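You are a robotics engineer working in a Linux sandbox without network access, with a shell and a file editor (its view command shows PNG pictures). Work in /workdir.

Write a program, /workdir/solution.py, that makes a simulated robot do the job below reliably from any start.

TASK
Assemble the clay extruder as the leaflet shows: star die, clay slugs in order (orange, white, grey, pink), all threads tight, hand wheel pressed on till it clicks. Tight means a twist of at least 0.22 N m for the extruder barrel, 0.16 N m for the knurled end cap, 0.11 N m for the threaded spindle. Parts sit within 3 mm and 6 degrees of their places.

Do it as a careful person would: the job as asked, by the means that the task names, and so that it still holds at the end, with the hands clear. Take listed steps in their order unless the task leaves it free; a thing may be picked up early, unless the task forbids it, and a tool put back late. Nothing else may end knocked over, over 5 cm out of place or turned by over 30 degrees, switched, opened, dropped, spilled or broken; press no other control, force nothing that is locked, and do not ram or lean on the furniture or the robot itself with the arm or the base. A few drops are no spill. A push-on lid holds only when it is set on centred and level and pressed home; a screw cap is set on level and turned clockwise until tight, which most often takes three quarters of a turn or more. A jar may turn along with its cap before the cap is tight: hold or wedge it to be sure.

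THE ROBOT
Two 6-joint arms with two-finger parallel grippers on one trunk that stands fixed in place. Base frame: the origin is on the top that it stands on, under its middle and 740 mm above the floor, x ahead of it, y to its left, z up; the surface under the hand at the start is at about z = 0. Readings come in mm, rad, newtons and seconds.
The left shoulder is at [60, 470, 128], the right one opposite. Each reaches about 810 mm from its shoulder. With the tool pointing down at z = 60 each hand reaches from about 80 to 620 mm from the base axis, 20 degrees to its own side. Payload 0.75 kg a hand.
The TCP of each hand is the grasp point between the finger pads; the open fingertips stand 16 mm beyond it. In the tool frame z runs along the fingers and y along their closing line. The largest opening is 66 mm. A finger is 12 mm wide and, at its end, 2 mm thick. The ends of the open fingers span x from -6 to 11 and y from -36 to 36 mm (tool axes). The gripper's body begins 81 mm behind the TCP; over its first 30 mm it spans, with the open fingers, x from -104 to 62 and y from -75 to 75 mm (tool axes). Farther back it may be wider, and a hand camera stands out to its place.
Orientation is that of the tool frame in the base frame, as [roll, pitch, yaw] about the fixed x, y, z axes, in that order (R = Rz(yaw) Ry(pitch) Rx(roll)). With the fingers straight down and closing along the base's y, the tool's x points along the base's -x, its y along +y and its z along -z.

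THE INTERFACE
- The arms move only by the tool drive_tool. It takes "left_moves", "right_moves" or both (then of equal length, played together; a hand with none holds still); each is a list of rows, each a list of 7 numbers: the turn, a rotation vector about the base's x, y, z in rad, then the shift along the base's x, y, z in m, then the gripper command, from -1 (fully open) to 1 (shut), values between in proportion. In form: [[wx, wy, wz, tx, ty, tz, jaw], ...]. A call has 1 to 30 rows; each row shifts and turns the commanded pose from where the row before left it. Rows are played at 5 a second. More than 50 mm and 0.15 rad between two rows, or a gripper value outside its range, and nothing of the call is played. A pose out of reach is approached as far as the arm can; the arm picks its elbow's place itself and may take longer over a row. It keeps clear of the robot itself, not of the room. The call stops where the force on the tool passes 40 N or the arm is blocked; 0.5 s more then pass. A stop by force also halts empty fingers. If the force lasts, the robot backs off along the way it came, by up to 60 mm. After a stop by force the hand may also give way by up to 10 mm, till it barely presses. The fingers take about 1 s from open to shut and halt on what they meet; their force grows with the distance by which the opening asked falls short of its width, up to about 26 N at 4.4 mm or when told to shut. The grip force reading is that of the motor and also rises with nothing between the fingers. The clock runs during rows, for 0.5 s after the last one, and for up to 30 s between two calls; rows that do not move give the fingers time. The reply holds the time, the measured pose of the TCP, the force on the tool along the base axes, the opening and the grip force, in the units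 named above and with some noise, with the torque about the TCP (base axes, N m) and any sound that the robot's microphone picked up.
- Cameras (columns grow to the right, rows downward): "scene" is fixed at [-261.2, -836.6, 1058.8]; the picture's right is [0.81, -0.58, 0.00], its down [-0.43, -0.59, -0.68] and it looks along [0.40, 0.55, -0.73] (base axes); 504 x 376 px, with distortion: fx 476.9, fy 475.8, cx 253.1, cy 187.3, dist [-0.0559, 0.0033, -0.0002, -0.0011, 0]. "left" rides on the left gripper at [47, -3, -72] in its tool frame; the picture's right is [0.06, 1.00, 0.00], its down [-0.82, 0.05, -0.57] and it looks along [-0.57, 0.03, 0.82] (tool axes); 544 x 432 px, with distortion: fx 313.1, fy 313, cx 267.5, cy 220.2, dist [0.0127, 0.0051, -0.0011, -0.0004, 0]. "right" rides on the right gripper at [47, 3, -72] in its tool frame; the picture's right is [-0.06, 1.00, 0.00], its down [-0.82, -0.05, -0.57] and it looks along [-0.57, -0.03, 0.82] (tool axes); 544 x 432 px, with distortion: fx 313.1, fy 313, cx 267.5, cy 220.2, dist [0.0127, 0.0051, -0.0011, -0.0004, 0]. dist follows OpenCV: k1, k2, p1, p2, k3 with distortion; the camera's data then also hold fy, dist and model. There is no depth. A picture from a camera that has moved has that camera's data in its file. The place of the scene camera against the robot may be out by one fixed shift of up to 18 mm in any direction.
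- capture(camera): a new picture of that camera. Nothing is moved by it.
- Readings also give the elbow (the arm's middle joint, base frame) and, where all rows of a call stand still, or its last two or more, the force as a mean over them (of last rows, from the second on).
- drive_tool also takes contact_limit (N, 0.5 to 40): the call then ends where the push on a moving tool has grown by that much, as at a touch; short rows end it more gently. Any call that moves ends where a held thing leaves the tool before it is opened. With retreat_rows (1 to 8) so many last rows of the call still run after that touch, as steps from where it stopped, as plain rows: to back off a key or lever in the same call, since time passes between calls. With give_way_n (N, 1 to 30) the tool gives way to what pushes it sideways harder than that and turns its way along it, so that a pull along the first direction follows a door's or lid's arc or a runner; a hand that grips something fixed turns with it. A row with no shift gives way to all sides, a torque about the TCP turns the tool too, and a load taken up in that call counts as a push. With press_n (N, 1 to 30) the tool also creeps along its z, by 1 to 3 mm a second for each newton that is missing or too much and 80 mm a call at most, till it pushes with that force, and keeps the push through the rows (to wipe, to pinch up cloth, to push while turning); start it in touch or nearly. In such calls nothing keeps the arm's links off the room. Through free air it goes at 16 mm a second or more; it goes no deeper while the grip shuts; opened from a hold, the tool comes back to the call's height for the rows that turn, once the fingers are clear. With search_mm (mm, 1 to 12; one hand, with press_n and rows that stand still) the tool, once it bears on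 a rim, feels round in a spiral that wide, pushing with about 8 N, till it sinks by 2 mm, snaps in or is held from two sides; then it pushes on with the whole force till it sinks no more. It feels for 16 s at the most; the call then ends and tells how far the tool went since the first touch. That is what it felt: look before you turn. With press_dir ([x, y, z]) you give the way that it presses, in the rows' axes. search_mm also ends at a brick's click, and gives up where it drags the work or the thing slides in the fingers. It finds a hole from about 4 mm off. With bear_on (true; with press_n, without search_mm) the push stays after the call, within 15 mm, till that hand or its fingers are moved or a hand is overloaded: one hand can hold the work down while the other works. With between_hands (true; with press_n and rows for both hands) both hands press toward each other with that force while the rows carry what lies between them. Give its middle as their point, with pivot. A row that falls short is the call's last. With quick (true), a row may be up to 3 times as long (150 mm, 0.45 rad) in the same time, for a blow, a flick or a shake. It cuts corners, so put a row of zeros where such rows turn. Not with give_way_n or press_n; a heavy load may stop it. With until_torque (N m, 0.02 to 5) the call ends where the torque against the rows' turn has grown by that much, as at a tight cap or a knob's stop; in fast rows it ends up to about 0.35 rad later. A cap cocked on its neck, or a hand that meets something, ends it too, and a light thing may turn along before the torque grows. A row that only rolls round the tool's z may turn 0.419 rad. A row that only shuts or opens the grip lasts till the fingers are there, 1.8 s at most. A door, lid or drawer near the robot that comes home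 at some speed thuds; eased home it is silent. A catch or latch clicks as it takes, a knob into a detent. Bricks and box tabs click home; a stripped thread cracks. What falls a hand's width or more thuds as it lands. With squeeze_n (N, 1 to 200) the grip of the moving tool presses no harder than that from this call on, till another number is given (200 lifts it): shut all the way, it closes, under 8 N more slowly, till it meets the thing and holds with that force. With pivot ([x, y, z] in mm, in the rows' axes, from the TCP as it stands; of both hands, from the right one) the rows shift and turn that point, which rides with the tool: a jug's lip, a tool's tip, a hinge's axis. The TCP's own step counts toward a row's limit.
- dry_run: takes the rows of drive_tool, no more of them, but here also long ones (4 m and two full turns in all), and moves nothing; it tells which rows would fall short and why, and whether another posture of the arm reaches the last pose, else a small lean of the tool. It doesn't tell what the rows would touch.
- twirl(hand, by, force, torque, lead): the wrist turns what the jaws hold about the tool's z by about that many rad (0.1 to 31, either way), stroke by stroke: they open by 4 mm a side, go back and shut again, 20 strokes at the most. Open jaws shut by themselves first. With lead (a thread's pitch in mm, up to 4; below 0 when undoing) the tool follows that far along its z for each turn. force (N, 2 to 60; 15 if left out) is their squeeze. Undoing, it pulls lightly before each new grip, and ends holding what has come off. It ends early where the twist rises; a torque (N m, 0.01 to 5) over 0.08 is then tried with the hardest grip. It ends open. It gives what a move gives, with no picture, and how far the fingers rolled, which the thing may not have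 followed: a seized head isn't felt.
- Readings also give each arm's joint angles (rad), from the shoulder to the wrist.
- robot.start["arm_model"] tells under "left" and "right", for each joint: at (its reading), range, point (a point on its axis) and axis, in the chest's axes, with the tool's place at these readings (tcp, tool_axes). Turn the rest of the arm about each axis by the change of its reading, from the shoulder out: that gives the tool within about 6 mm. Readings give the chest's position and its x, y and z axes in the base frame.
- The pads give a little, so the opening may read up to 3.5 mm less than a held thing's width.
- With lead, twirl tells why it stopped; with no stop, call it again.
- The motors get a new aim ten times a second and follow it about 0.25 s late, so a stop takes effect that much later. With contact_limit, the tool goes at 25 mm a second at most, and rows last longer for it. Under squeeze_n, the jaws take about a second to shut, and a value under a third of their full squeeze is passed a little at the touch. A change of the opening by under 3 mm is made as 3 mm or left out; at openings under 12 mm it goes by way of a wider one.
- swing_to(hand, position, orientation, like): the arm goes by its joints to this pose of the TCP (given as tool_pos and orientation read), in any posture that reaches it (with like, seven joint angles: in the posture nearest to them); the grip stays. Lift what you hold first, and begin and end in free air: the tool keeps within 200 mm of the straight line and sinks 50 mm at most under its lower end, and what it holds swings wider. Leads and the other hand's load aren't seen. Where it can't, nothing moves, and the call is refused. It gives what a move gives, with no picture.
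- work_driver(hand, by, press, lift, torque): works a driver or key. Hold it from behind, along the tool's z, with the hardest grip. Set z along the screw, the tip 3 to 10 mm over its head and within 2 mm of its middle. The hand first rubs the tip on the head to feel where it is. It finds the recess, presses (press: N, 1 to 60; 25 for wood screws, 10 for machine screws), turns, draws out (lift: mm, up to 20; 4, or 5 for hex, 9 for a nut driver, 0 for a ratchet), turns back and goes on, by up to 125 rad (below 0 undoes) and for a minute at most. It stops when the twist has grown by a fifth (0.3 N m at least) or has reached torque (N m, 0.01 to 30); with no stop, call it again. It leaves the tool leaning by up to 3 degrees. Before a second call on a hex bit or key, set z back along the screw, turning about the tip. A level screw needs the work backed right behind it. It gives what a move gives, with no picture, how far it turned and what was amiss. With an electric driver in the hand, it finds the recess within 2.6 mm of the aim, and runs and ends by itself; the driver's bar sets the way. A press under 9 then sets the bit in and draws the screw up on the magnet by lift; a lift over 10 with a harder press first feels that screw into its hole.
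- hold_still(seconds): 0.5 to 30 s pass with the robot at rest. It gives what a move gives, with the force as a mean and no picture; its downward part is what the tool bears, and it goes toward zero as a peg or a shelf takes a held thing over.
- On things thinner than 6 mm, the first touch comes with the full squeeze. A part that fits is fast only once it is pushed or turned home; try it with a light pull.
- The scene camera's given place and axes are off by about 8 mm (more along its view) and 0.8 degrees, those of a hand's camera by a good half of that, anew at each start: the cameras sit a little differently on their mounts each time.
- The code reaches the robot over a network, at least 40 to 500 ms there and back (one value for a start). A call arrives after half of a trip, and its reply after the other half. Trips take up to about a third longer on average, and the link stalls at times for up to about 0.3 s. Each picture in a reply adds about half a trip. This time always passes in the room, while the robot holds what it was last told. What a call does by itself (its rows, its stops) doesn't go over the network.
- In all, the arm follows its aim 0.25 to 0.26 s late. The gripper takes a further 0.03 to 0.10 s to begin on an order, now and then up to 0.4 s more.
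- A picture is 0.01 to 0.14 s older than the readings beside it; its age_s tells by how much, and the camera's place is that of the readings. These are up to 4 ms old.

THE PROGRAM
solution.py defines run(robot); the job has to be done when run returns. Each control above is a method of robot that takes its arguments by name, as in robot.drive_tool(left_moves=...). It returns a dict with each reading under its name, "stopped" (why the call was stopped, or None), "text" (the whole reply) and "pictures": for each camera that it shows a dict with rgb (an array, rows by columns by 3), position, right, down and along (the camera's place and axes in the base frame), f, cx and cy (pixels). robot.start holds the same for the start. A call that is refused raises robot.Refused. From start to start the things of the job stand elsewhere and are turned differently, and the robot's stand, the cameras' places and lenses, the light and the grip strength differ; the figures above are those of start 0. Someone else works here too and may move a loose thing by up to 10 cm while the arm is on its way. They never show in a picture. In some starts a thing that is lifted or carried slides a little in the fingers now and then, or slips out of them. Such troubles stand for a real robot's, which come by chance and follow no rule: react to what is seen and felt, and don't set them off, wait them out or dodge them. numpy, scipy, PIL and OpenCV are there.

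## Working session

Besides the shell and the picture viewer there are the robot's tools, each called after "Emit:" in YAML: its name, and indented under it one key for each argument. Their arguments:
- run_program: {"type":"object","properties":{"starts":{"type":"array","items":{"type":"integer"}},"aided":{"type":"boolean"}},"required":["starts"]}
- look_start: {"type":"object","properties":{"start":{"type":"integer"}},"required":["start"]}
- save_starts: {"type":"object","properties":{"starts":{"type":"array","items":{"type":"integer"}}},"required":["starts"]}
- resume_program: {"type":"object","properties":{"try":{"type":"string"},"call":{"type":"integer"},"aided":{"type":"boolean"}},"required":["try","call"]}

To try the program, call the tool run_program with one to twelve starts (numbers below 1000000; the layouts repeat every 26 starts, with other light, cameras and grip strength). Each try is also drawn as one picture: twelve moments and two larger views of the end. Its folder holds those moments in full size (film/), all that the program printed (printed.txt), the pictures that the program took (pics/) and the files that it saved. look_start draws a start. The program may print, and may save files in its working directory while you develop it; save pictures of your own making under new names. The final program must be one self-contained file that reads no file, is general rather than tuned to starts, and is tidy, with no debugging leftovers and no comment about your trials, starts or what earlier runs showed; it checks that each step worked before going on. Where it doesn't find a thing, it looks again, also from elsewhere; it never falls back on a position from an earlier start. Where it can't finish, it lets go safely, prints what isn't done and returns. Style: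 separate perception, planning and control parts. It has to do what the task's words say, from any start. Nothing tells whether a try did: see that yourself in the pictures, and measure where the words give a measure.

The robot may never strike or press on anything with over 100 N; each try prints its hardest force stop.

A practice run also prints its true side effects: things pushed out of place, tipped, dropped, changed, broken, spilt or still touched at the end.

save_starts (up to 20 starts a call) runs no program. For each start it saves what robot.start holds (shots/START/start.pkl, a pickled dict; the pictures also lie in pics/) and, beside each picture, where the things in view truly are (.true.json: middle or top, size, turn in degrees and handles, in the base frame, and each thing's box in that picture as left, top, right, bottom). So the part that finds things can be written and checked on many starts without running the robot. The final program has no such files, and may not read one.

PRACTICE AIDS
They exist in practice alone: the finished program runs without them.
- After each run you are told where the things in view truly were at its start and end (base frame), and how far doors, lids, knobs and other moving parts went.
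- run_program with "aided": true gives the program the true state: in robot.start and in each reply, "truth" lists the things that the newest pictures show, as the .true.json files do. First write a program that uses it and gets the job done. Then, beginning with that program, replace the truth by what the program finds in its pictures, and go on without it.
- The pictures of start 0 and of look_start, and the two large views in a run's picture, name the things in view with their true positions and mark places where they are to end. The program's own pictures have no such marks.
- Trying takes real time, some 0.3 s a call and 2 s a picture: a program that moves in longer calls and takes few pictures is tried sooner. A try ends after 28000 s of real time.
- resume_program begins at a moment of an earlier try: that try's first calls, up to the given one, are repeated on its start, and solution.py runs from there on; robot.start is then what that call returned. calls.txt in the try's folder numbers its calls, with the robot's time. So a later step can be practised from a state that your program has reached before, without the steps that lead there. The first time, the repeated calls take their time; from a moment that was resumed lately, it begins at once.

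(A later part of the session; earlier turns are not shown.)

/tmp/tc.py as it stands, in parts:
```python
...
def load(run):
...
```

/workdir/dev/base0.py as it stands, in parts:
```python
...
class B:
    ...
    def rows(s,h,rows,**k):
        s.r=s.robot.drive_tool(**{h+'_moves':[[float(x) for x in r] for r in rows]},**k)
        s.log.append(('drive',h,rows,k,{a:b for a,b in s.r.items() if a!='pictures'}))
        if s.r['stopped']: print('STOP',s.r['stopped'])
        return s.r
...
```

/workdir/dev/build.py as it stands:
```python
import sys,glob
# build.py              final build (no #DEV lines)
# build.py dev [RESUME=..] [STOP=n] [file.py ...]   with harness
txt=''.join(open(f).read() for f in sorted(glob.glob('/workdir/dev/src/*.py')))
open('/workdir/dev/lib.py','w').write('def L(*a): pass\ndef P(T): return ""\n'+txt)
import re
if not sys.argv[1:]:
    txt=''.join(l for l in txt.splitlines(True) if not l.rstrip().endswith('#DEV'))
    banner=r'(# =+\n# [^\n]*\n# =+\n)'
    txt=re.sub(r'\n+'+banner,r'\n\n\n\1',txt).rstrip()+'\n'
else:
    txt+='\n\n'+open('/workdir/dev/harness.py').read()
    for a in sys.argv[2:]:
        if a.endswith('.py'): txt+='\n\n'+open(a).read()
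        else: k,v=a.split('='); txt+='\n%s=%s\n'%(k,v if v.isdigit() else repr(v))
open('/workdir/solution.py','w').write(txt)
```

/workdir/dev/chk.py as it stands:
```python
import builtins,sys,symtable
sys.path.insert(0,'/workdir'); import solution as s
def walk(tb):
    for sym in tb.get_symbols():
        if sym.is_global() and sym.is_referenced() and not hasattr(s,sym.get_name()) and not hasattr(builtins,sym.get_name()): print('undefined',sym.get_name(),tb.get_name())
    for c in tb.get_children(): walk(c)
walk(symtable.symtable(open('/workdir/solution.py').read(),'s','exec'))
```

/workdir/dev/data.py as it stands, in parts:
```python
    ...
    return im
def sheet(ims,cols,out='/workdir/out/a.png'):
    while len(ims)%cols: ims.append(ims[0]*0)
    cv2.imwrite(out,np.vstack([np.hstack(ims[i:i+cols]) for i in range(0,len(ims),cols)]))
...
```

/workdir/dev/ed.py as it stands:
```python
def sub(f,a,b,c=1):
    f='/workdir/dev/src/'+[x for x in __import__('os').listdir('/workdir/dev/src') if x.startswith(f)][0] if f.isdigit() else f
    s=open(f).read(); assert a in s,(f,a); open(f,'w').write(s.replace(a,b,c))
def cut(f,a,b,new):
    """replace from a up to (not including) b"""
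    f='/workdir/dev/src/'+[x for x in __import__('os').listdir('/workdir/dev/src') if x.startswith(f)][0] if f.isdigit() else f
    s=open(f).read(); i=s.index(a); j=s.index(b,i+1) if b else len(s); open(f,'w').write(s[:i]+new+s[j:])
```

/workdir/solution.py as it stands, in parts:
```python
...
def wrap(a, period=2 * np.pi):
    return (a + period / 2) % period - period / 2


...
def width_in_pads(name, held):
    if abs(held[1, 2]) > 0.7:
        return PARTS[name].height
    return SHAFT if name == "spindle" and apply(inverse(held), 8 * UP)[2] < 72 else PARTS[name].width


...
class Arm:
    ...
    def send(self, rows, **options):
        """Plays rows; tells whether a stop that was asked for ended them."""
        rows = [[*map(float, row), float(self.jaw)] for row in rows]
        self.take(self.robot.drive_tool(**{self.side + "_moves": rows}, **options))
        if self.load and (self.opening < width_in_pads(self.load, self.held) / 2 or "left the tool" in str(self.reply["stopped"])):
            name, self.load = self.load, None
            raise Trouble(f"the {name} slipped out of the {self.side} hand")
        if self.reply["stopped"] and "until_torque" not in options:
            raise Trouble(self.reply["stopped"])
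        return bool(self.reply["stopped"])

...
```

```bash
cd /workdir/dev; python3 - <<'E'
from ed import *
sub('70','''        if self.load and (self.opening < width_in_pads(self.load, self.held) / 2 or "left the tool" in str(self.reply["stopped"])):
''','''        slipped = "left the tool" in str(self.reply["stopped"])
        if self.load and (slipped or self.opening < width_in_pads(self.load, self.held) / 2):
''')
E
python3 build.py dev; python3 chk.py | grep -v " top$"; python3 build.py; cd ..; awk 'length>130{print FILENAME": "FNR": "length": "$0}' solution.py; grep -n "DEV\|truth\|pickle\|open(" solution.py
python3 - <<'E'
import ast,re
s=open('/workdir/solution.py').read()
t=ast.parse(s)
names=[n.id for n in ast.walk(t) if isinstance(n,ast.Name) and isinstance(n.ctx,ast.Load)]+[n.attr for n in ast.walk(t) if isinstance(n,ast.Attribute) and isinstance(n.ctx,ast.Load)]
S=set(names)
for n in ast.walk(t):
    if isinstance(n,(ast.FunctionDef,ast.ClassDef)) and n.name not in S and not n.name.startswith('__'): print('unused def',n.name)
    if isinstance(n,(ast.Import,ast.ImportFrom)):
        for a in n.names:
            if (a.asname or a.name) not in S: print('unused import',a.name)
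for n in t.body:
    if isinstance(n,ast.Assign):
        for x in ast.walk(n.targets[0]):
            if isinstance(x,ast.Name) and x.id not in S: print('unused const',x.id)
for n in ast.walk(t):
    if isinstance(n,ast.Attribute) and isinstance(n.ctx,ast.Store) and n.attr not in S: print('unused attr',n.attr)
E
cp solution.py dev/final_069.py; rm -rf dev/src_ctx14a; cp -r dev/src dev/src_ctx14a
```

```text
unused def wrap
unused def run
```

```bash
cd /workdir/dev; grep -n "wrap" src/*.py *.py | head; grep -n "def wrap" -B3 -A6 src/10_geometry.py
```

```text
src/10_geometry.py:76:def wrap(a, period=2 * np.pi):
final_063.py:76:def wrap(a, period=2 * np.pi):
final_069.py:76:def wrap(a, period=2 * np.pi):
lib.py:78:def wrap(a, period=2 * np.pi):
73-    return math.acos(max(-1.0, min(1.0, a @ b / math.sqrt((a @ a) * (b @ b)))))
74-
75-
76:def wrap(a, period=2 * np.pi):
77-    return (a + period / 2) % period - period / 2
78-
79-
80-def turn_onto(a, b):
81-    """The smallest rotation that takes direction a to direction b."""
82-    axis = np.cross(a, b)
```

```bash
cd /workdir/dev; python3 - <<'E'
from ed import *
sub('10','''def wrap(a, period=2 * np.pi):
    return (a + period / 2) % period - period / 2


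''','')
E
python3 build.py dev; python3 chk.py | grep -v " top$"; python3 build.py; grep -c wrap ../solution.py; cp ../solution.py final_069.py; rm -rf src_ctx14a; cp -r src src_ctx14a; python3 -c "
import importlib.util
s=importlib.util.spec_from_file_location('s','/workdir/solution.py'); m=importlib.util.module_from_spec(s); s.loader.exec_module(m); print('ok')"; rm -rf /workdir/__pycache__
```

```text
0
ok
```

Emit:
run_program:
  starts: [125,126,127,128,129,130,131,132,133,134]
  aided: false

```text
start 125: the program ran to its end; ended at 1455 s after 658 calls; force stops 0; side effects: none; picture: runs/069_start125/film.png
truly, at the start (base frame, mm): cast extruder stand middle [360.0, 19.0, 31.0], turned -7.0 degrees; six-sided die holder middle [289.0, 169.0, 27.0], turned -92.0 degrees; star die middle [195.0, -56.0, 13.0], turned 126.0 degrees; orange clay slug middle [254.0, -63.0, 17.0], turned 8.0 degrees; white clay slug middle [233.0, -396.0, 17.0], turned -151.0 degrees; grey clay slug middle [215.0, -175.0, 17.0], turned 134.0 degrees; pink clay slug middle [509.0, -30.0, 17.0], turned 14.0 degrees; extruder piston middle [330.0, -293.0, 18.0], turned 10.0 degrees; extruder barrel middle [499.0, 109.0, 26.0], turned -130.0 degrees; knurled end cap middle [419.0, -140.0, 21.0], turned 29.0 degrees; threaded spindle middle [521.0, -260.0, 16.0], turned 17.0 degrees; hand wheel middle [389.0, 346.0, 19.0], turned 156.0 degrees; extruder ware board middle [364.0, 7.0, 5.0], turned -92.0 degrees; spindle block middle [427.0, -265.0, 32.0], turned -92.0 degrees; square die middle [293.0, 334.0, 14.0], turned -92.0 degrees; clay extruder leaflet middle [644.0, 0.0, 133.0], turned -90.0 degrees
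truly, at the end (base frame, mm): cast extruder stand middle [280.0, -152.0, 31.0], turned 5.0 degrees; six-sided die holder middle [280.0, -152.0, 55.0], turned -116.0 degrees; extruder barrel middle [280.0, -152.0, 110.0], turned -44.0 degrees; knurled end cap middle [280.0, -152.0, 159.0], turned 39.0 degrees; hand wheel middle [280.0, -152.0, 252.0], turned 69.0 degrees; square die middle [292.0, 333.0, 14.0], turned -92.0 degrees; spindle block middle [423.0, -268.0, 32.0], turned -92.0 degrees; terracotta pinch bowl middle [666.0, 503.0, 26.0], turned -90.0 degrees; sealed red paint pot middle [666.0, -427.0, 31.0], turned -78.0 degrees
Trouble with 'press the hand wheel on': the wheel slipped out of the right hand
The extruder is assembled.

start 126: the program ran to its end; ended at 1202 s after 586 calls; force stops 0; side effects: none; picture: runs/069_start126/film.png
truly, at the start (base frame, mm): cast extruder stand middle [370.0, -120.0, 31.0], turned 92.0 degrees; six-sided die holder middle [291.0, 160.0, 27.0], turned -90.0 degrees; star die middle [140.0, 30.0, 5.0], turned 63.0 degrees; orange clay slug middle [83.0, -269.0, 8.0], turned -38.0 degrees; white clay slug middle [255.0, -133.0, 17.0], turned 176.0 degrees; grey clay slug middle [314.0, -382.0, 17.0], turned 11.0 degrees; pink clay slug middle [504.0, 80.0, 17.0], turned -121.0 degrees; extruder piston middle [328.0, -262.0, 18.0], turned 163.0 degrees; extruder barrel middle [390.0, 151.0, 26.0], turned -100.0 degrees; knurled end cap middle [478.0, -76.0, 21.0], turned 96.0 degrees; threaded spindle middle [387.0, -372.0, 20.0], turned 15.0 degrees; hand wheel middle [421.0, 319.0, 19.0], turned 134.0 degrees; extruder ware board middle [371.0, 0.0, 5.0], turned -90.0 degrees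; spindle block middle [441.0, -270.0, 32.0], turned -90.0 degrees; clay extruder leaflet middle [644.0, 0.0, 133.0], turned -90.0 degrees
truly, at the end (base frame, mm): cast extruder stand middle [289.0, -145.0, 31.0], turned 76.0 degrees; six-sided die holder middle [289.0, -145.0, 55.0], turned -106.0 degrees; extruder barrel middle [289.0, -145.0, 110.0], turned -105.0 degrees; knurled end cap middle [289.0, -145.0, 159.0], turned 106.0 degrees; hand wheel middle [289.0, -145.0, 252.0], turned 62.0 degrees; square die middle [290.0, 324.0, 14.0], turned -90.0 degrees; spindle block middle [439.0, -272.0, 32.0], turned -90.0 degrees; sealed red paint pot middle [666.0, -427.0, 31.0], turned -78.0 degrees; terracotta pinch bowl middle [666.0, 503.0, 26.0], turned -90.0 degrees
The extruder is assembled.

start 127: the program ran to its end; ended at 1459 s after 676 calls; force stops 0; side effects: none; picture: runs/069_start127/film.png
truly, at the start (base frame, mm): cast extruder stand middle [350.0, -10.0, 31.0], turned -91.0 degrees; six-sided die holder middle [124.0, 71.0, 18.0], turned 46.0 degrees; star die middle [256.0, 155.0, 14.0], turned -93.0 degrees; orange clay slug middle [268.0, -416.0, 17.0], turned 91.0 degrees; white clay slug middle [210.0, -401.0, 17.0], turned -112.0 degrees; grey clay slug middle [250.0, -67.0, 17.0], turned -128.0 degrees; pink clay slug middle [372.0, -159.0, 17.0], turned -95.0 degrees; extruder piston middle [328.0, -321.0, 18.0], turned 80.0 degrees; extruder barrel middle [473.0, -28.0, 26.0], turned -87.0 degrees; knurled end cap middle [361.0, 134.0, 21.0], turned 31.0 degrees; threaded spindle middle [510.0, -276.0, 20.0], turned -121.0 degrees; hand wheel middle [464.0, 222.0, 19.0], turned 164.0 degrees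; extruder ware board middle [370.0, -10.0, 5.0], turned -91.0 degrees; spindle block middle [436.0, -281.0, 32.0], turned -91.0 degrees; clay extruder leaflet middle [644.0, 0.0, 133.0], turned -90.0 degrees; square die middle [294.0, 316.0, 14.0], turned -91.0 degrees
truly, at the end (base frame, mm): cast extruder stand middle [356.0, -151.0, 31.0], turned -91.0 degrees; six-sided die holder middle [356.0, -151.0, 55.0], turned -32.0 degrees; extruder barrel middle [356.0, -151.0, 110.0], turned 133.0 degrees; knurled end cap middle [356.0, -151.0, 159.0], turned -37.0 degrees; threaded spindle middle [356.0, -151.0, 200.0], turned -16.0 degrees; hand wheel middle [356.0, -151.0, 252.0], turned 90.0 degrees; square die middle [294.0, 315.0, 14.0], turned -91.0 degrees; spindle block middle [435.0, -282.0, 32.0], turned -91.0 degrees; sealed red paint pot middle [666.0, -427.0, 31.0], turned -78.0 degrees; terracotta pinch bowl middle [666.0, 503.0, 26.0], turned -90.0 degrees
The extruder is assembled.

start 128: the program ran to its end; ended at 1920 s after 797 calls; force stops 0; side effects: none; picture: runs/069_start128/film.png
truly, at the start (base frame, mm): cast extruder stand middle [346.0, -17.0, 31.0], turned -89.0 degrees; six-sided die holder middle [283.0, 142.0, 27.0], turned -89.0 degrees; star die middle [210.0, 92.0, 14.0], turned -101.0 degrees; orange clay slug middle [207.0, -19.0, 17.0], turned -107.0 degrees; white clay slug middle [206.0, -152.0, 17.0], turned 82.0 degrees; grey clay slug middle [248.0, -104.0, 17.0], turned -80.0 degrees; pink clay slug middle [457.0, -111.0, 17.0], turned -149.0 degrees; extruder piston middle [337.0, -301.0, 18.0], turned -147.0 degrees; extruder barrel middle [482.0, 132.0, 26.0], turned -90.0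 degrees; knurled end cap middle [473.0, 48.0, 21.0], turned -139.0 degrees; threaded spindle middle [384.0, -409.0, 20.0], turned -18.0 degrees; hand wheel middle [519.0, 270.0, 19.0], turned 46.0 degrees; spindle block middle [441.0, -285.0, 32.0], turned -89.0 degrees; extruder ware board middle [366.0, -16.0, 5.0], turned -89.0 degrees; square die middle [281.0, 307.0, 14.0], turned -89.0 degrees; clay extruder leaflet middle [644.0, 0.0, 133.0], turned -90.0 degrees
truly, at the end (base frame, mm): cast extruder stand middle [357.0, -155.0, 31.0], turned -90.0 degrees; six-sided die holder middle [357.0, -155.0, 55.0], turned 89.0 degrees; extruder barrel middle [357.0, -155.0, 110.0], turned 64.0 degrees; knurled end cap middle [357.0, -155.0, 159.0], turned 157.0 degrees; threaded spindle middle [357.0, -155.0, 200.0], turned -17.0 degrees; hand wheel middle [357.0, -155.0, 252.0], turned -42.0 degrees; square die middle [281.0, 306.0, 14.0], turned -89.0 degrees; spindle block middle [437.0, -288.0, 32.0], turned -89.0 degrees; sealed red paint pot middle [666.0, -427.0, 31.0], turned -78.0 degrees; terracotta pinch bowl middle [666.0, 503.0, 26.0], turned -90.0 degrees
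Trouble with 'seat the die holder': the holder slipped out of the right hand
Trouble with 'put the pink slug in': the pink slug slipped out of the right hand
Trouble with 'screw the spindle tight': the spindle does not go into the block
The extruder is assembled.

start 129: the program ran to its end; ended at 1416 s after 619 calls; force stops 0; side effects: none; picture: runs/069_start129/film.png
truly, at the start (base frame, mm): cast extruder stand middle [367.0, 21.0, 31.0], turned -89.0 degrees; six-sided die holder middle [291.0, 160.0, 27.0], turned -90.0 degrees; star die middle [227.0, 321.0, 14.0], turned -117.0 degrees; orange clay slug middle [218.0, 50.0, 17.0], turned 172.0 degrees; white clay slug middle [209.0, -291.0, 17.0], turned 35.0 degrees; grey clay slug middle [319.0, -307.0, 17.0], turned -109.0 degrees; pink clay slug middle [481.0, 24.0, 17.0], turned 140.0 degrees; extruder piston middle [361.0, -223.0, 18.0], turned 8.0 degrees; extruder barrel middle [460.0, 143.0, 26.0], turned 155.0 degrees; knurled end cap middle [350.0, -125.0, 21.0], turned 80.0 degrees; threaded spindle middle [435.0, -368.0, 20.0], turned 68.0 degrees; hand wheel middle [502.0, 226.0, 19.0], turned -177.0 degrees; spindle block middle [441.0, -270.0, 32.0], turned -90.0 degrees; extruder ware board middle [371.0, 0.0, 5.0], turned -90.0 degrees; square die middle [291.0, 325.0, 14.0], turned -90.0 degrees; clay extruder leaflet middle [644.0, 0.0, 133.0], turned -90.0 degrees
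truly, at the end (base frame, mm): cast extruder stand middle [275.0, -127.0, 31.0], turned -83.0 degrees; six-sided die holder middle [275.0, -127.0, 55.0], turned -144.0 degrees; extruder barrel middle [275.0, -127.0, 110.0], turned -119.0 degrees; knurled end cap middle [275.0, -127.0, 159.0], turned 101.0 degrees; threaded spindle middle [275.0, -127.0, 200.0], turned -13.0 degrees; hand wheel middle [275.0, -127.0, 252.0], turned 98.0 degrees; square die middle [290.0, 323.0, 14.0], turned -90.0 degrees; spindle block middle [440.0, -272.0, 32.0], turned -90.0 degrees; sealed red paint pot middle [666.0, -427.0, 31.0], turned -78.0 degrees; terracotta pinch bowl middle [666.0, 503.0, 26.0], turned -90.0 degrees
The extruder is assembled.

start 130: the program ran to its end; ended at 1234 s after 563 calls; force stops 0; side effects: none; picture: runs/069_start130/film.png
truly, at the start (base frame, mm): cast extruder stand middle [300.0, -148.0, 31.0], turned -98.0 degrees; six-sided die holder middle [240.0, 126.0, 27.0], turned -90.0 degrees; star die middle [141.0, 134.0, 9.0], turned 88.0 degrees; orange clay slug middle [144.0, -110.0, 13.0], turned -38.0 degrees; grey clay slug middle [99.0, -22.0, 8.0], turned -73.0 degrees; pink clay slug middle [458.0, -50.0, 17.0], turned -152.0 degrees; extruder piston middle [281.0, -404.0, 18.0], turned 66.0 degrees; extruder barrel middle [342.0, 75.0, 26.0], turned 73.0 degrees; knurled end cap middle [436.0, -115.0, 21.0], turned -55.0 degrees; threaded spindle middle [397.0, -413.0, 20.0], turned -68.0 degrees; hand wheel middle [396.0, 279.0, 19.0], turned -14.0 degrees; extruder ware board middle [320.0, -35.0, 5.0], turned -90.0 degrees; spindle block middle [389.0, -305.0, 32.0], turned -90.0 degrees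; clay extruder leaflet middle [594.0, -50.0, 133.0], turned -90.0 degrees; square die middle [241.0, 291.0, 14.0], turned -90.0 degrees; sealed green paint pot middle [641.0, -397.0, 31.0], turned -78.0 degrees
truly, at the end (base frame, mm): cast extruder stand middle [300.0, -148.0, 31.0], turned -98.0 degrees; six-sided die holder middle [300.0, -148.0, 55.0], turned -100.0 degrees; extruder barrel middle [300.0, -148.0, 110.0], turned -11.0 degrees; knurled end cap middle [300.0, -148.0, 159.0], turned -46.0 degrees; threaded spindle middle [300.0, -148.0, 200.0], turned -23.0 degrees; hand wheel middle [300.0, -148.0, 252.0], turned -74.0 degrees; spindle block middle [386.0, -307.0, 32.0], turned -90.0 degrees; square die middle [241.0, 290.0, 14.0], turned -90.0 degrees; sealed red paint pot middle [616.0, -477.0, 31.0], turned -78.0 degrees; terracotta pinch bowl middle [616.0, 453.0, 26.0], turned -90.0 degrees; sealed green paint pot middle [641.0, -397.0, 31.0], turned -78.0 degrees
The extruder is assembled.

start 131: the program ran to its end; ended at 1571 s after 694 calls; force stops 0; side effects: none; picture: runs/069_start131/film.png
truly, at the start (base frame, mm): cast extruder stand middle [351.0, 0.0, 31.0], turned -90.0 degrees; six-sided die holder middle [291.0, 160.0, 27.0], turned -90.0 degrees; star die middle [219.0, 27.0, 14.0], turned 110.0 degrees; orange clay slug middle [113.0, 28.0, 8.0], turned -164.0 degrees; white clay slug middle [138.0, -38.0, 8.0], turned -15.0 degrees; grey clay slug middle [305.0, -112.0, 17.0], turned 60.0 degrees; pink clay slug middle [489.0, -102.0, 17.0], turned 38.0 degrees; extruder piston middle [328.0, -202.0, 18.0], turned -93.0 degrees; extruder barrel middle [385.0, 112.0, 26.0],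 turned -105.0 degrees; knurled end cap middle [365.0, -135.0, 21.0], turned -178.0 degrees; threaded spindle middle [374.0, -240.0, 20.0], turned -100.0 degrees; hand wheel middle [378.0, 294.0, 19.0], turned 15.0 degrees; spindle block middle [441.0, -270.0, 32.0], turned -90.0 degrees; extruder ware board middle [371.0, 0.0, 5.0], turned -90.0 degrees; square die middle [291.0, 325.0, 14.0], turned -90.0 degrees; clay extruder leaflet middle [644.0, 0.0, 133.0], turned -90.0 degrees
truly, at the end (base frame, mm): cast extruder stand middle [282.0, -105.0, 31.0], turned -91.0 degrees; six-sided die holder middle [282.0, -105.0, 55.0], turned -92.0 degrees; extruder barrel middle [282.0, -105.0, 110.0], turned 42.0 degrees; knurled end cap middle [282.0, -105.0, 159.0], turned -144.0 degrees; threaded spindle middle [282.0, -105.0, 200.0], turned -6.0 degrees; hand wheel middle [282.0, -105.0, 252.0], turned -55.0 degrees; square die middle [290.0, 324.0, 14.0], turned -90.0 degrees; spindle block middle [439.0, -272.0, 32.0], turned -90.0 degrees; sealed red paint pot middle [666.0, -427.0, 31.0], turned -78.0 degrees; terracotta pinch bowl middle [666.0, 503.0, 26.0], turned -90.0 degrees
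Trouble with 'screw the spindle tight': no free way was found for the hand
The extruder is assembled.

start 132: the program ran to its end; ended at 1333 s after 575 calls; force stops 0; side effects: none; picture: runs/069_start132/film.png
truly, at the start (base frame, mm): cast extruder stand middle [442.0, -42.0, 31.0], turned 91.0 degrees; six-sided die holder middle [291.0, 160.0, 27.0], turned -90.0 degrees; star die middle [307.0, -50.0, 14.0], turned -29.0 degrees; orange clay slug middle [128.0, 4.0, 8.0], turned 129.0 degrees; white clay slug middle [242.0, -374.0, 17.0], turned 95.0 degrees; grey clay slug middle [124.0, -255.0, 8.0], turned -117.0 degrees; pink clay slug middle [373.0, -193.0, 17.0], turned 6.0 degrees; extruder piston middle [341.0, -240.0, 18.0], turned -90.0 degrees; extruder barrel middle [385.0, 195.0, 26.0], turned -31.0 degrees; knurled end cap middle [474.0, -170.0, 21.0], turned -115.0 degrees; threaded spindle middle [386.0, -322.0, 20.0], turned 82.0 degrees; hand wheel middle [371.0, 277.0, 19.0], turned -156.0 degrees; extruder ware board middle [371.0, 0.0, 5.0], turned -90.0 degrees; spindle block middle [441.0, -270.0, 32.0], turned -90.0 degrees; square die middle [291.0, 325.0, 14.0], turned -90.0 degrees; clay extruder leaflet middle [644.0, 0.0, 133.0], turned -90.0 degrees
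truly, at the end (base frame, mm): cast extruder stand middle [276.0, -99.0, 31.0], turned 82.0 degrees; six-sided die holder middle [276.0, -99.0, 55.0], turned -99.0 degrees; extruder barrel middle [276.0, -99.0, 110.0], turned -138.0 degrees; knurled end cap middle [276.0, -99.0, 159.0], turned -108.0 degrees; threaded spindle middle [276.0, -99.0, 200.0], turned -9.0 degrees; hand wheel middle [276.0, -99.0, 252.0], turned 144.0 degrees; square die middle [290.0, 324.0, 14.0], turned -90.0 degrees; spindle block middle [438.0, -272.0, 32.0], turned -90.0 degrees; terracotta pinch bowl middle [666.0, 503.0, 26.0], turned -90.0 degrees; sealed red paint pot middle [666.0, -427.0, 31.0], turned -78.0 degrees
The extruder is assembled.

start 133: the program ran to its end; ended at 1910 s after 879 calls; force stops 0; side effects: none; picture: runs/069_start133/film.png
truly, at the start (base frame, mm): cast extruder stand middle [351.0, 0.0, 31.0], turned -90.0 degrees; six-sided die holder middle [291.0, 160.0, 27.0], turned -90.0 degrees; star die middle [235.0, 294.0, 14.0], turned 85.0 degrees; orange clay slug middle [297.0, -108.0, 17.0], turned -175.0 degrees; white clay slug middle [221.0, -77.0, 17.0], turned 49.0 degrees; grey clay slug middle [208.0, -262.0, 17.0], turned -169.0 degrees; pink clay slug middle [371.0, -130.0, 17.0], turned 77.0 degrees; extruder piston middle [327.0, -287.0, 18.0], turned 103.0 degrees; extruder barrel middle [439.0, 104.0, 26.0], turned 8.0 degrees; knurled end cap middle [452.0, 5.0, 21.0], turned 93.0 degrees; threaded spindle middle [379.0, -306.0, 20.0], turned -92.0 degrees; hand wheel middle [448.0, 221.0, 19.0], turned -113.0 degrees; extruder ware board middle [371.0, 0.0, 5.0], turned -90.0 degrees; spindle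 block middle [441.0, -270.0, 32.0], turned -90.0 degrees; square die middle [291.0, 325.0, 14.0], turned -90.0 degrees; clay extruder leaflet middle [644.0, 0.0, 133.0], turned -90.0 degrees
truly, at the end (base frame, mm): cast extruder stand middle [315.0, -167.0, 31.0], turned -84.0 degrees; six-sided die holder middle [315.0, -167.0, 55.0], turned -146.0 degrees; extruder barrel middle [315.0, -167.0, 110.0], turned -40.0 degrees; knurled end cap middle [315.0, -167.0, 159.0], turned 28.0 degrees; threaded spindle middle [315.0, -167.0, 200.0], turned -124.0 degrees; hand wheel middle [315.0, -167.0, 252.0], turned 179.0 degrees; square die middle [291.0, 324.0, 14.0], turned -90.0 degrees; spindle block middle [438.0, -273.0, 32.0], turned -90.0 degrees; terracotta pinch bowl middle [666.0, 503.0, 26.0], turned -90.0 degrees
Trouble with 'screw the spindle tight': the spindle could not be taken squarely
Trouble with 'screw the spindle tight': the fingers closed to 0 mm, which is not the width of the spindle
The extruder is assembled.

start 134: the program ran to its end; ended at 1236 s after 599 calls; force stops 0; side effects: none; picture: runs/069_start134/film.png
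truly, at the start (base frame, mm): cast extruder stand middle [292.0, -84.0, 31.0], turned -69.0 degrees; six-sided die holder middle [83.0, -43.0, 18.0], turned -9.0 degrees; star die middle [165.0, 240.0, 14.0], turned -169.0 degrees; orange clay slug middle [174.0, -126.0, 17.0], turned 126.0 degrees; white clay slug middle [259.0, -235.0, 17.0], turned -175.0 degrees; grey clay slug middle [240.0, -412.0, 17.0], turned -76.0 degrees; pink clay slug middle [447.0, -128.0, 17.0], turned 2.0 degrees; extruder piston middle [291.0, -290.0, 18.0], turned -90.0 degrees; extruder barrel middle [398.0, 95.0, 26.0], turned -70.0 degrees; knurled end cap middle [418.0, -68.0, 21.0], turned -24.0 degrees; threaded spindle middle [310.0, -429.0, 20.0], turned -93.0 degrees; hand wheel middle [344.0, 270.0, 19.0], turned 144.0 degrees; extruder ware board middle [321.0, -50.0, 5.0], turned -90.0 degrees; spindle block middle [391.0, -320.0, 32.0], turned -90.0 degrees; square die middle [241.0, 275.0, 14.0], turned -90.0 degrees; clay extruder leaflet middle [594.0, -50.0, 133.0], turned -90.0 degrees
truly, at the end (base frame, mm): cast extruder stand middle [269.0, -127.0, 31.0], turned -64.0 degrees; six-sided die holder middle [269.0, -127.0, 55.0], turned -66.0 degrees; extruder barrel middle [269.0, -127.0, 110.0], turned -98.0 degrees; knurled end cap middle [269.0, -127.0, 159.0], turned -14.0 degrees; threaded spindle middle [269.0, -127.0, 200.0], turned 119.0 degrees; hand wheel middle [269.0, -127.0, 252.0], turned 81.0 degrees; spindle block middle [389.0, -322.0, 32.0], turned -90.0 degrees; square die middle [241.0, 274.0, 14.0], turned -90.0 degrees; terracotta pinch bowl middle [616.0, 453.0, 26.0], turned -90.0 degrees; sealed red paint pot middle [616.0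, -477.0, 31.0], turned -78.0 degrees
The extruder is assembled.
```

View /workdir/runs/069_start133/film.png

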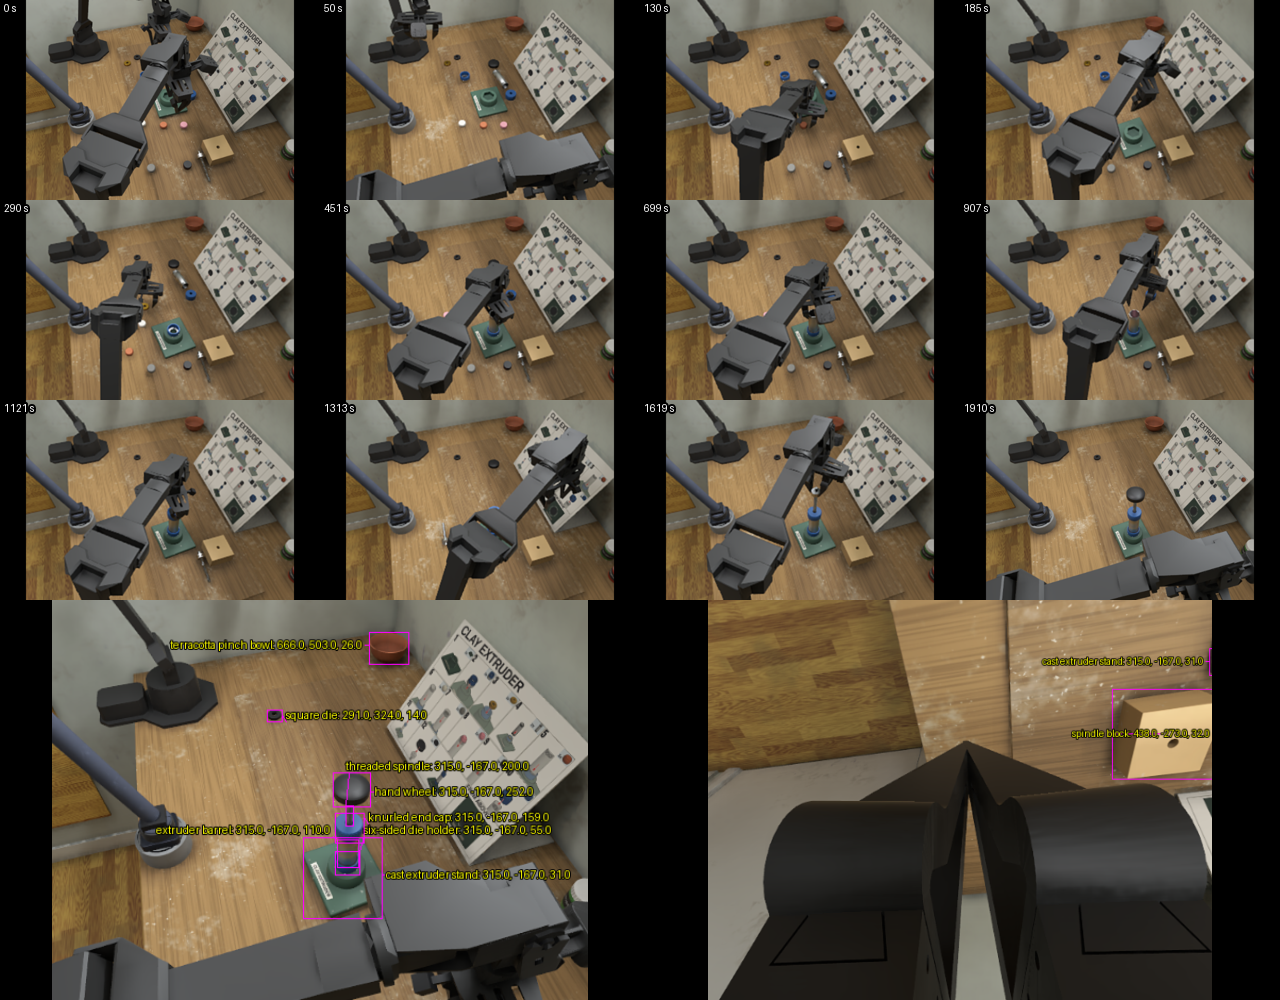

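```bash
cd /workdir/runs; ls 069_start133 069_start133/film; ls 069_start133/pics | wc -l; head -5 069_start133/calls.txt; cat 069_start133/printed.txt; df -h /workdir | tail -1
```

```text
069_start133:
calls.txt
film
film.png
pics
printed.txt
solution.py

069_start133/film:
00_0s.png
01_50s.png
02_130s.png
03_185s.png
04_290s.png
05_451s.png
06_699s.png
07_907s.png
08_1121s.png
09_1313s.png
10_1619s.png
11_1910s.png
432
1 3.1 s drive_tool
2 6.3 s drive_tool
3 6.5 s capture
4 9.3 s drive_tool
5 9.6 s capture
Trouble with 'screw the spindle tight': the spindle could not be taken squarely
Trouble with 'screw the spindle tight': the fingers closed to 0 mm, which is not the width of the spindle
The extruder is assembled.
/dev/vda        252G   23G   59G  28% /
```

```bash
cd /workdir/runs; ls 069_start133/pics | head -8; cat 069_start133/pics/$(ls 069_start133/pics | grep json | sed -n 30p); echo; ls /workdir/dev/*.py | xargs -n1 basename | tr '\n' ' '; grep -n "def plan_peek" -A22 /workdir/dev/src/60_plan.py
```

```text
000_left.json
000_left.png
000_right.json
000_right.png
000_scene.json
000_scene.png
004_right.json
004_right.png
{"position": [262.0, 189.3, 171.5], "right": [0.7552, 0.6483, 0.0977], "down": [0.4838, -0.6516, 0.5842], "along": [0.4424, -0.3939, -0.8057], "f": 313.1, "cx": 267.5, "cy": 220.2, "fy": 313.0, "dist": [0.0127, 0.0051, -0.0011, -0.0004, 0], "model": "radial", "age_s": 0.032}
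a1.py a2.py a3.py a4.py a5.py a6.py a7.py b1.py b2.py b3.py b4.py b5.py ba.py ba2.py base0.py build.py c.py c1.py c2.py chk.py data.py devlog.py e1.py e2.py e3.py e4.py e5.py e_tmp.py ed.py final_063.py final_069.py fing.py fing2.py fit.py g4.py g5.py geo.py geo2.py geo3.py harness.py inj.py kin.py lib.py m.py mont.py off.py q1.py q2.py q3.py q4.py q5.py rec.py sfm.py sm.py ss.py stats.py t1.py t10.py t11.py t12.py t13.py t14.py t2.py t20.py t21.py t22.py t23.py t24.py t25.py t26.py t3.py t4.py t5.py t6.py t7.py t8.py t9.py tc.py tc2.py td.py tp.py u1.py u2.py x1.py x2.py x3.py x4.py x5.py x6.py x7.py x8.py y1.py z1.py 384:def plan_peek(scene, kin, point, spheres):
385-    """A tool pose whose camera looks straight down into an opening."""
386-    for height, turn in itertools.product((95, 120), (0, 60, -60, 110, -110)):
387-        R = pointing_down(kin.bearing(point)[0] + turn * DEG, -20 * DEG)
388-        T = pose(point + height * UP - R @ kin.mount[:3, 3], R)
389-        if kin.reaches(T) and min(scene.room(kin, kin.joints(T), spheres)) > 8:
390-            return T
391-    raise Trouble("there is no room to look into the extruder")
392-
393-
394-# ======================================================================================
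395-# Planning: the stand's place
396-# ======================================================================================
397-
398-BUILD_REACH = 450.0  # up to here from its shoulder, an arm gets upright over the whole extruder
399-BLOCK_ROOM = 135.0  # the hand needs so much between extruder and block
400-POCKET_PLAY = 12.0  # shut fingers go so far in the stand's pocket before they push
401-
402-
403-def can_build(scene, kin, point, margin=0.0):
404-    return (280 + margin < kin.bearing(point)[1] < BUILD_REACH - margin and point[0] > 200
405-            and np.linalg.norm(point[:2] - scene.poses["block"][:2, 3]) > BLOCK_ROOM + margin)
406-
```

```bash
cd /workdir/dev; cat > peeks.py <<'E'
import sys,json,glob,numpy as np,cv2
# usage: peeks.py RUN start:x:y ...   -> contact sheet of the pictures taken straight down the tube
run=sys.argv[1]; rows=[]
for a in sys.argv[2:]:
    s,x,y=a.split(':'); P=np.array([float(x),float(y)]); tiles=[]
    for f in sorted(glob.glob(f'/workdir/runs/{run}_start{s}/pics/*.json'),key=lambda f:int(f.split('/')[-1].split('_')[0])):
        d=json.load(open(f))
        if 'position' not in d or 'scene' in f: continue
        e=np.array(d['position']); al=np.array(d['along'])
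        if np.linalg.norm(e[:2]-P)<38 and al[2]<-0.93 and 150<e[2]<300:
            top=72 if e[2]<215 else 158
            v=np.array([e[0],e[1],top])-e; R=np.array([d['right'],d['down'],d['along']]); c=R@v
            u=np.array([d['cx'],d['cy']])+d['f']*c[:2]/c[2]
            im=cv2.imread(f[:-5]+'.png'); t=cv2.getRectSubPix(im,(170,170),tuple(map(float,u)))
            t=cv2.resize(t,(130,130),interpolation=cv2.INTER_AREA); cv2.putText(t,s+':'+f.split('/')[-1].split('_')[0],(2,12),0,0.4,(0,255,255),1); tiles.append(t)
    print(s,len(tiles)); tiles=(tiles+[np.zeros((130,130,3),np.uint8)]*8)[:8]; rows.append(np.hstack(tiles))
cv2.imwrite('/workdir/out/a.png',np.vstack(rows))
E
python3 peeks.py 069 125:280:-152 126:289:-145 127:356:-151 128:357:-155 129:275:-127 130:300:-148 131:282:-105 132:276:-99 133:315:-167 134:269:-127
```

```text
125 6
126 6
127 6
128 6
129 6
130 6
131 6
132 6
133 6
134 6
```

View /workdir/out/a.png

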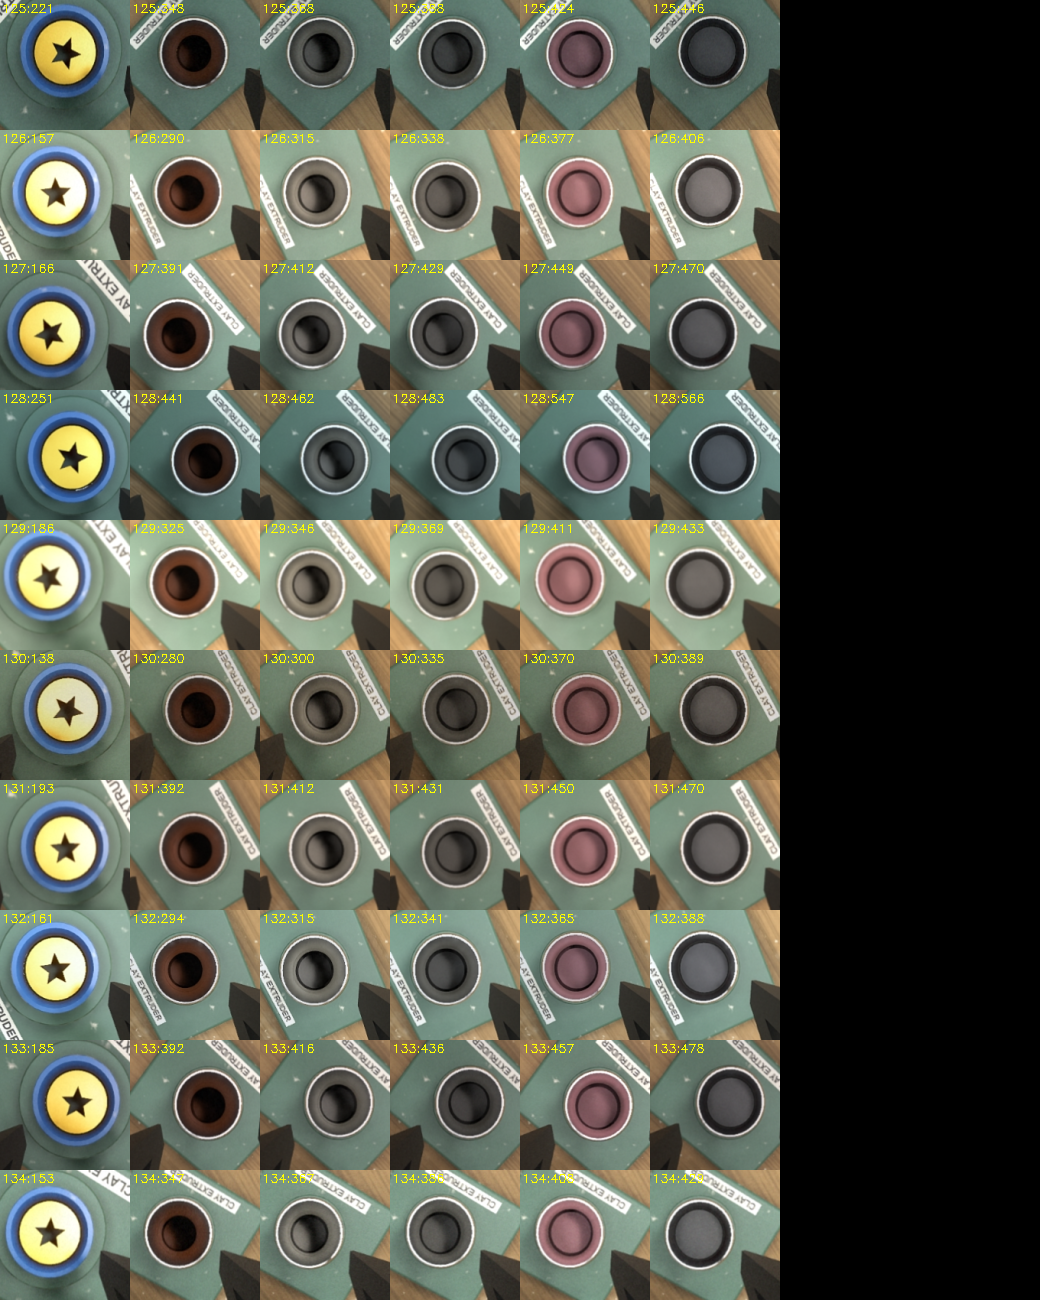

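```bash
cd /workdir/dev; cat > sheet.py <<'E'
import sys,json,glob,numpy as np,cv2
run,a,b=sys.argv[1],int(sys.argv[2]),int(sys.argv[3]); W=int(sys.argv[4]) if len(sys.argv)>4 else 8; tiles=[]
for f in sorted(glob.glob(f'/workdir/runs/{run}/pics/*.png'),key=lambda f:int(f.split('/')[-1].split('_')[0])):
    n=int(f.split('/')[-1].split('_')[0])
    if a<=n<=b:
        d=json.load(open(f[:-4]+'.json')); w=1600//W; t=cv2.resize(cv2.imread(f),(w,int(w*0.794)),interpolation=cv2.INTER_AREA)
        cv2.putText(t,'%d%s %d %d %d'%(n,f.split('_')[-1][0],*d['position']),(2,12),0,0.42,(0,255,255),1); tiles.append(t)
print(len(tiles)); tiles+=[np.zeros_like(tiles[0])]*(-len(tiles)%W)
cv2.imwrite('/workdir/out/a.png',np.vstack([np.hstack(tiles[i:i+W]) for i in range(0,len(tiles),W)]))
E
python3 sheet.py 069_start133 520 700 8
```

```text
55
```

View /workdir/out/a.png

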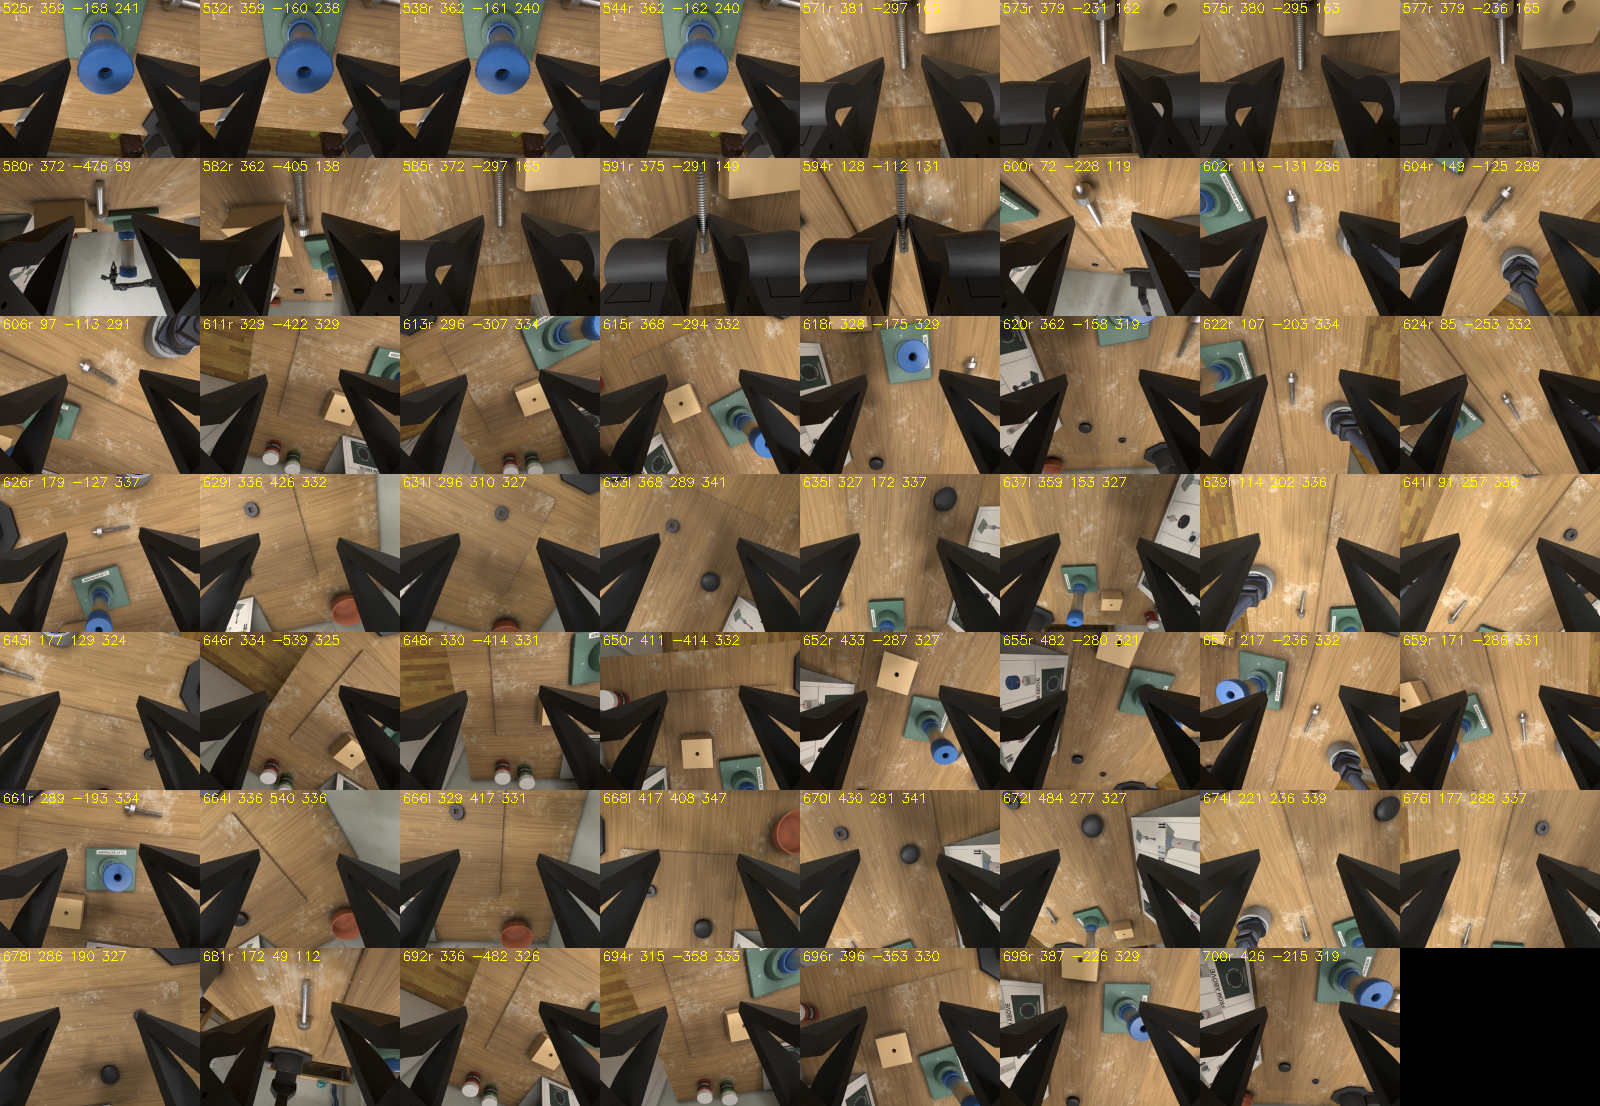

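```bash
cd /workdir/dev; python3 build.py dev; grep -c "DEV" ../solution.py; grep -n "inj" ../solution.py | head -3
```

```text
53
```

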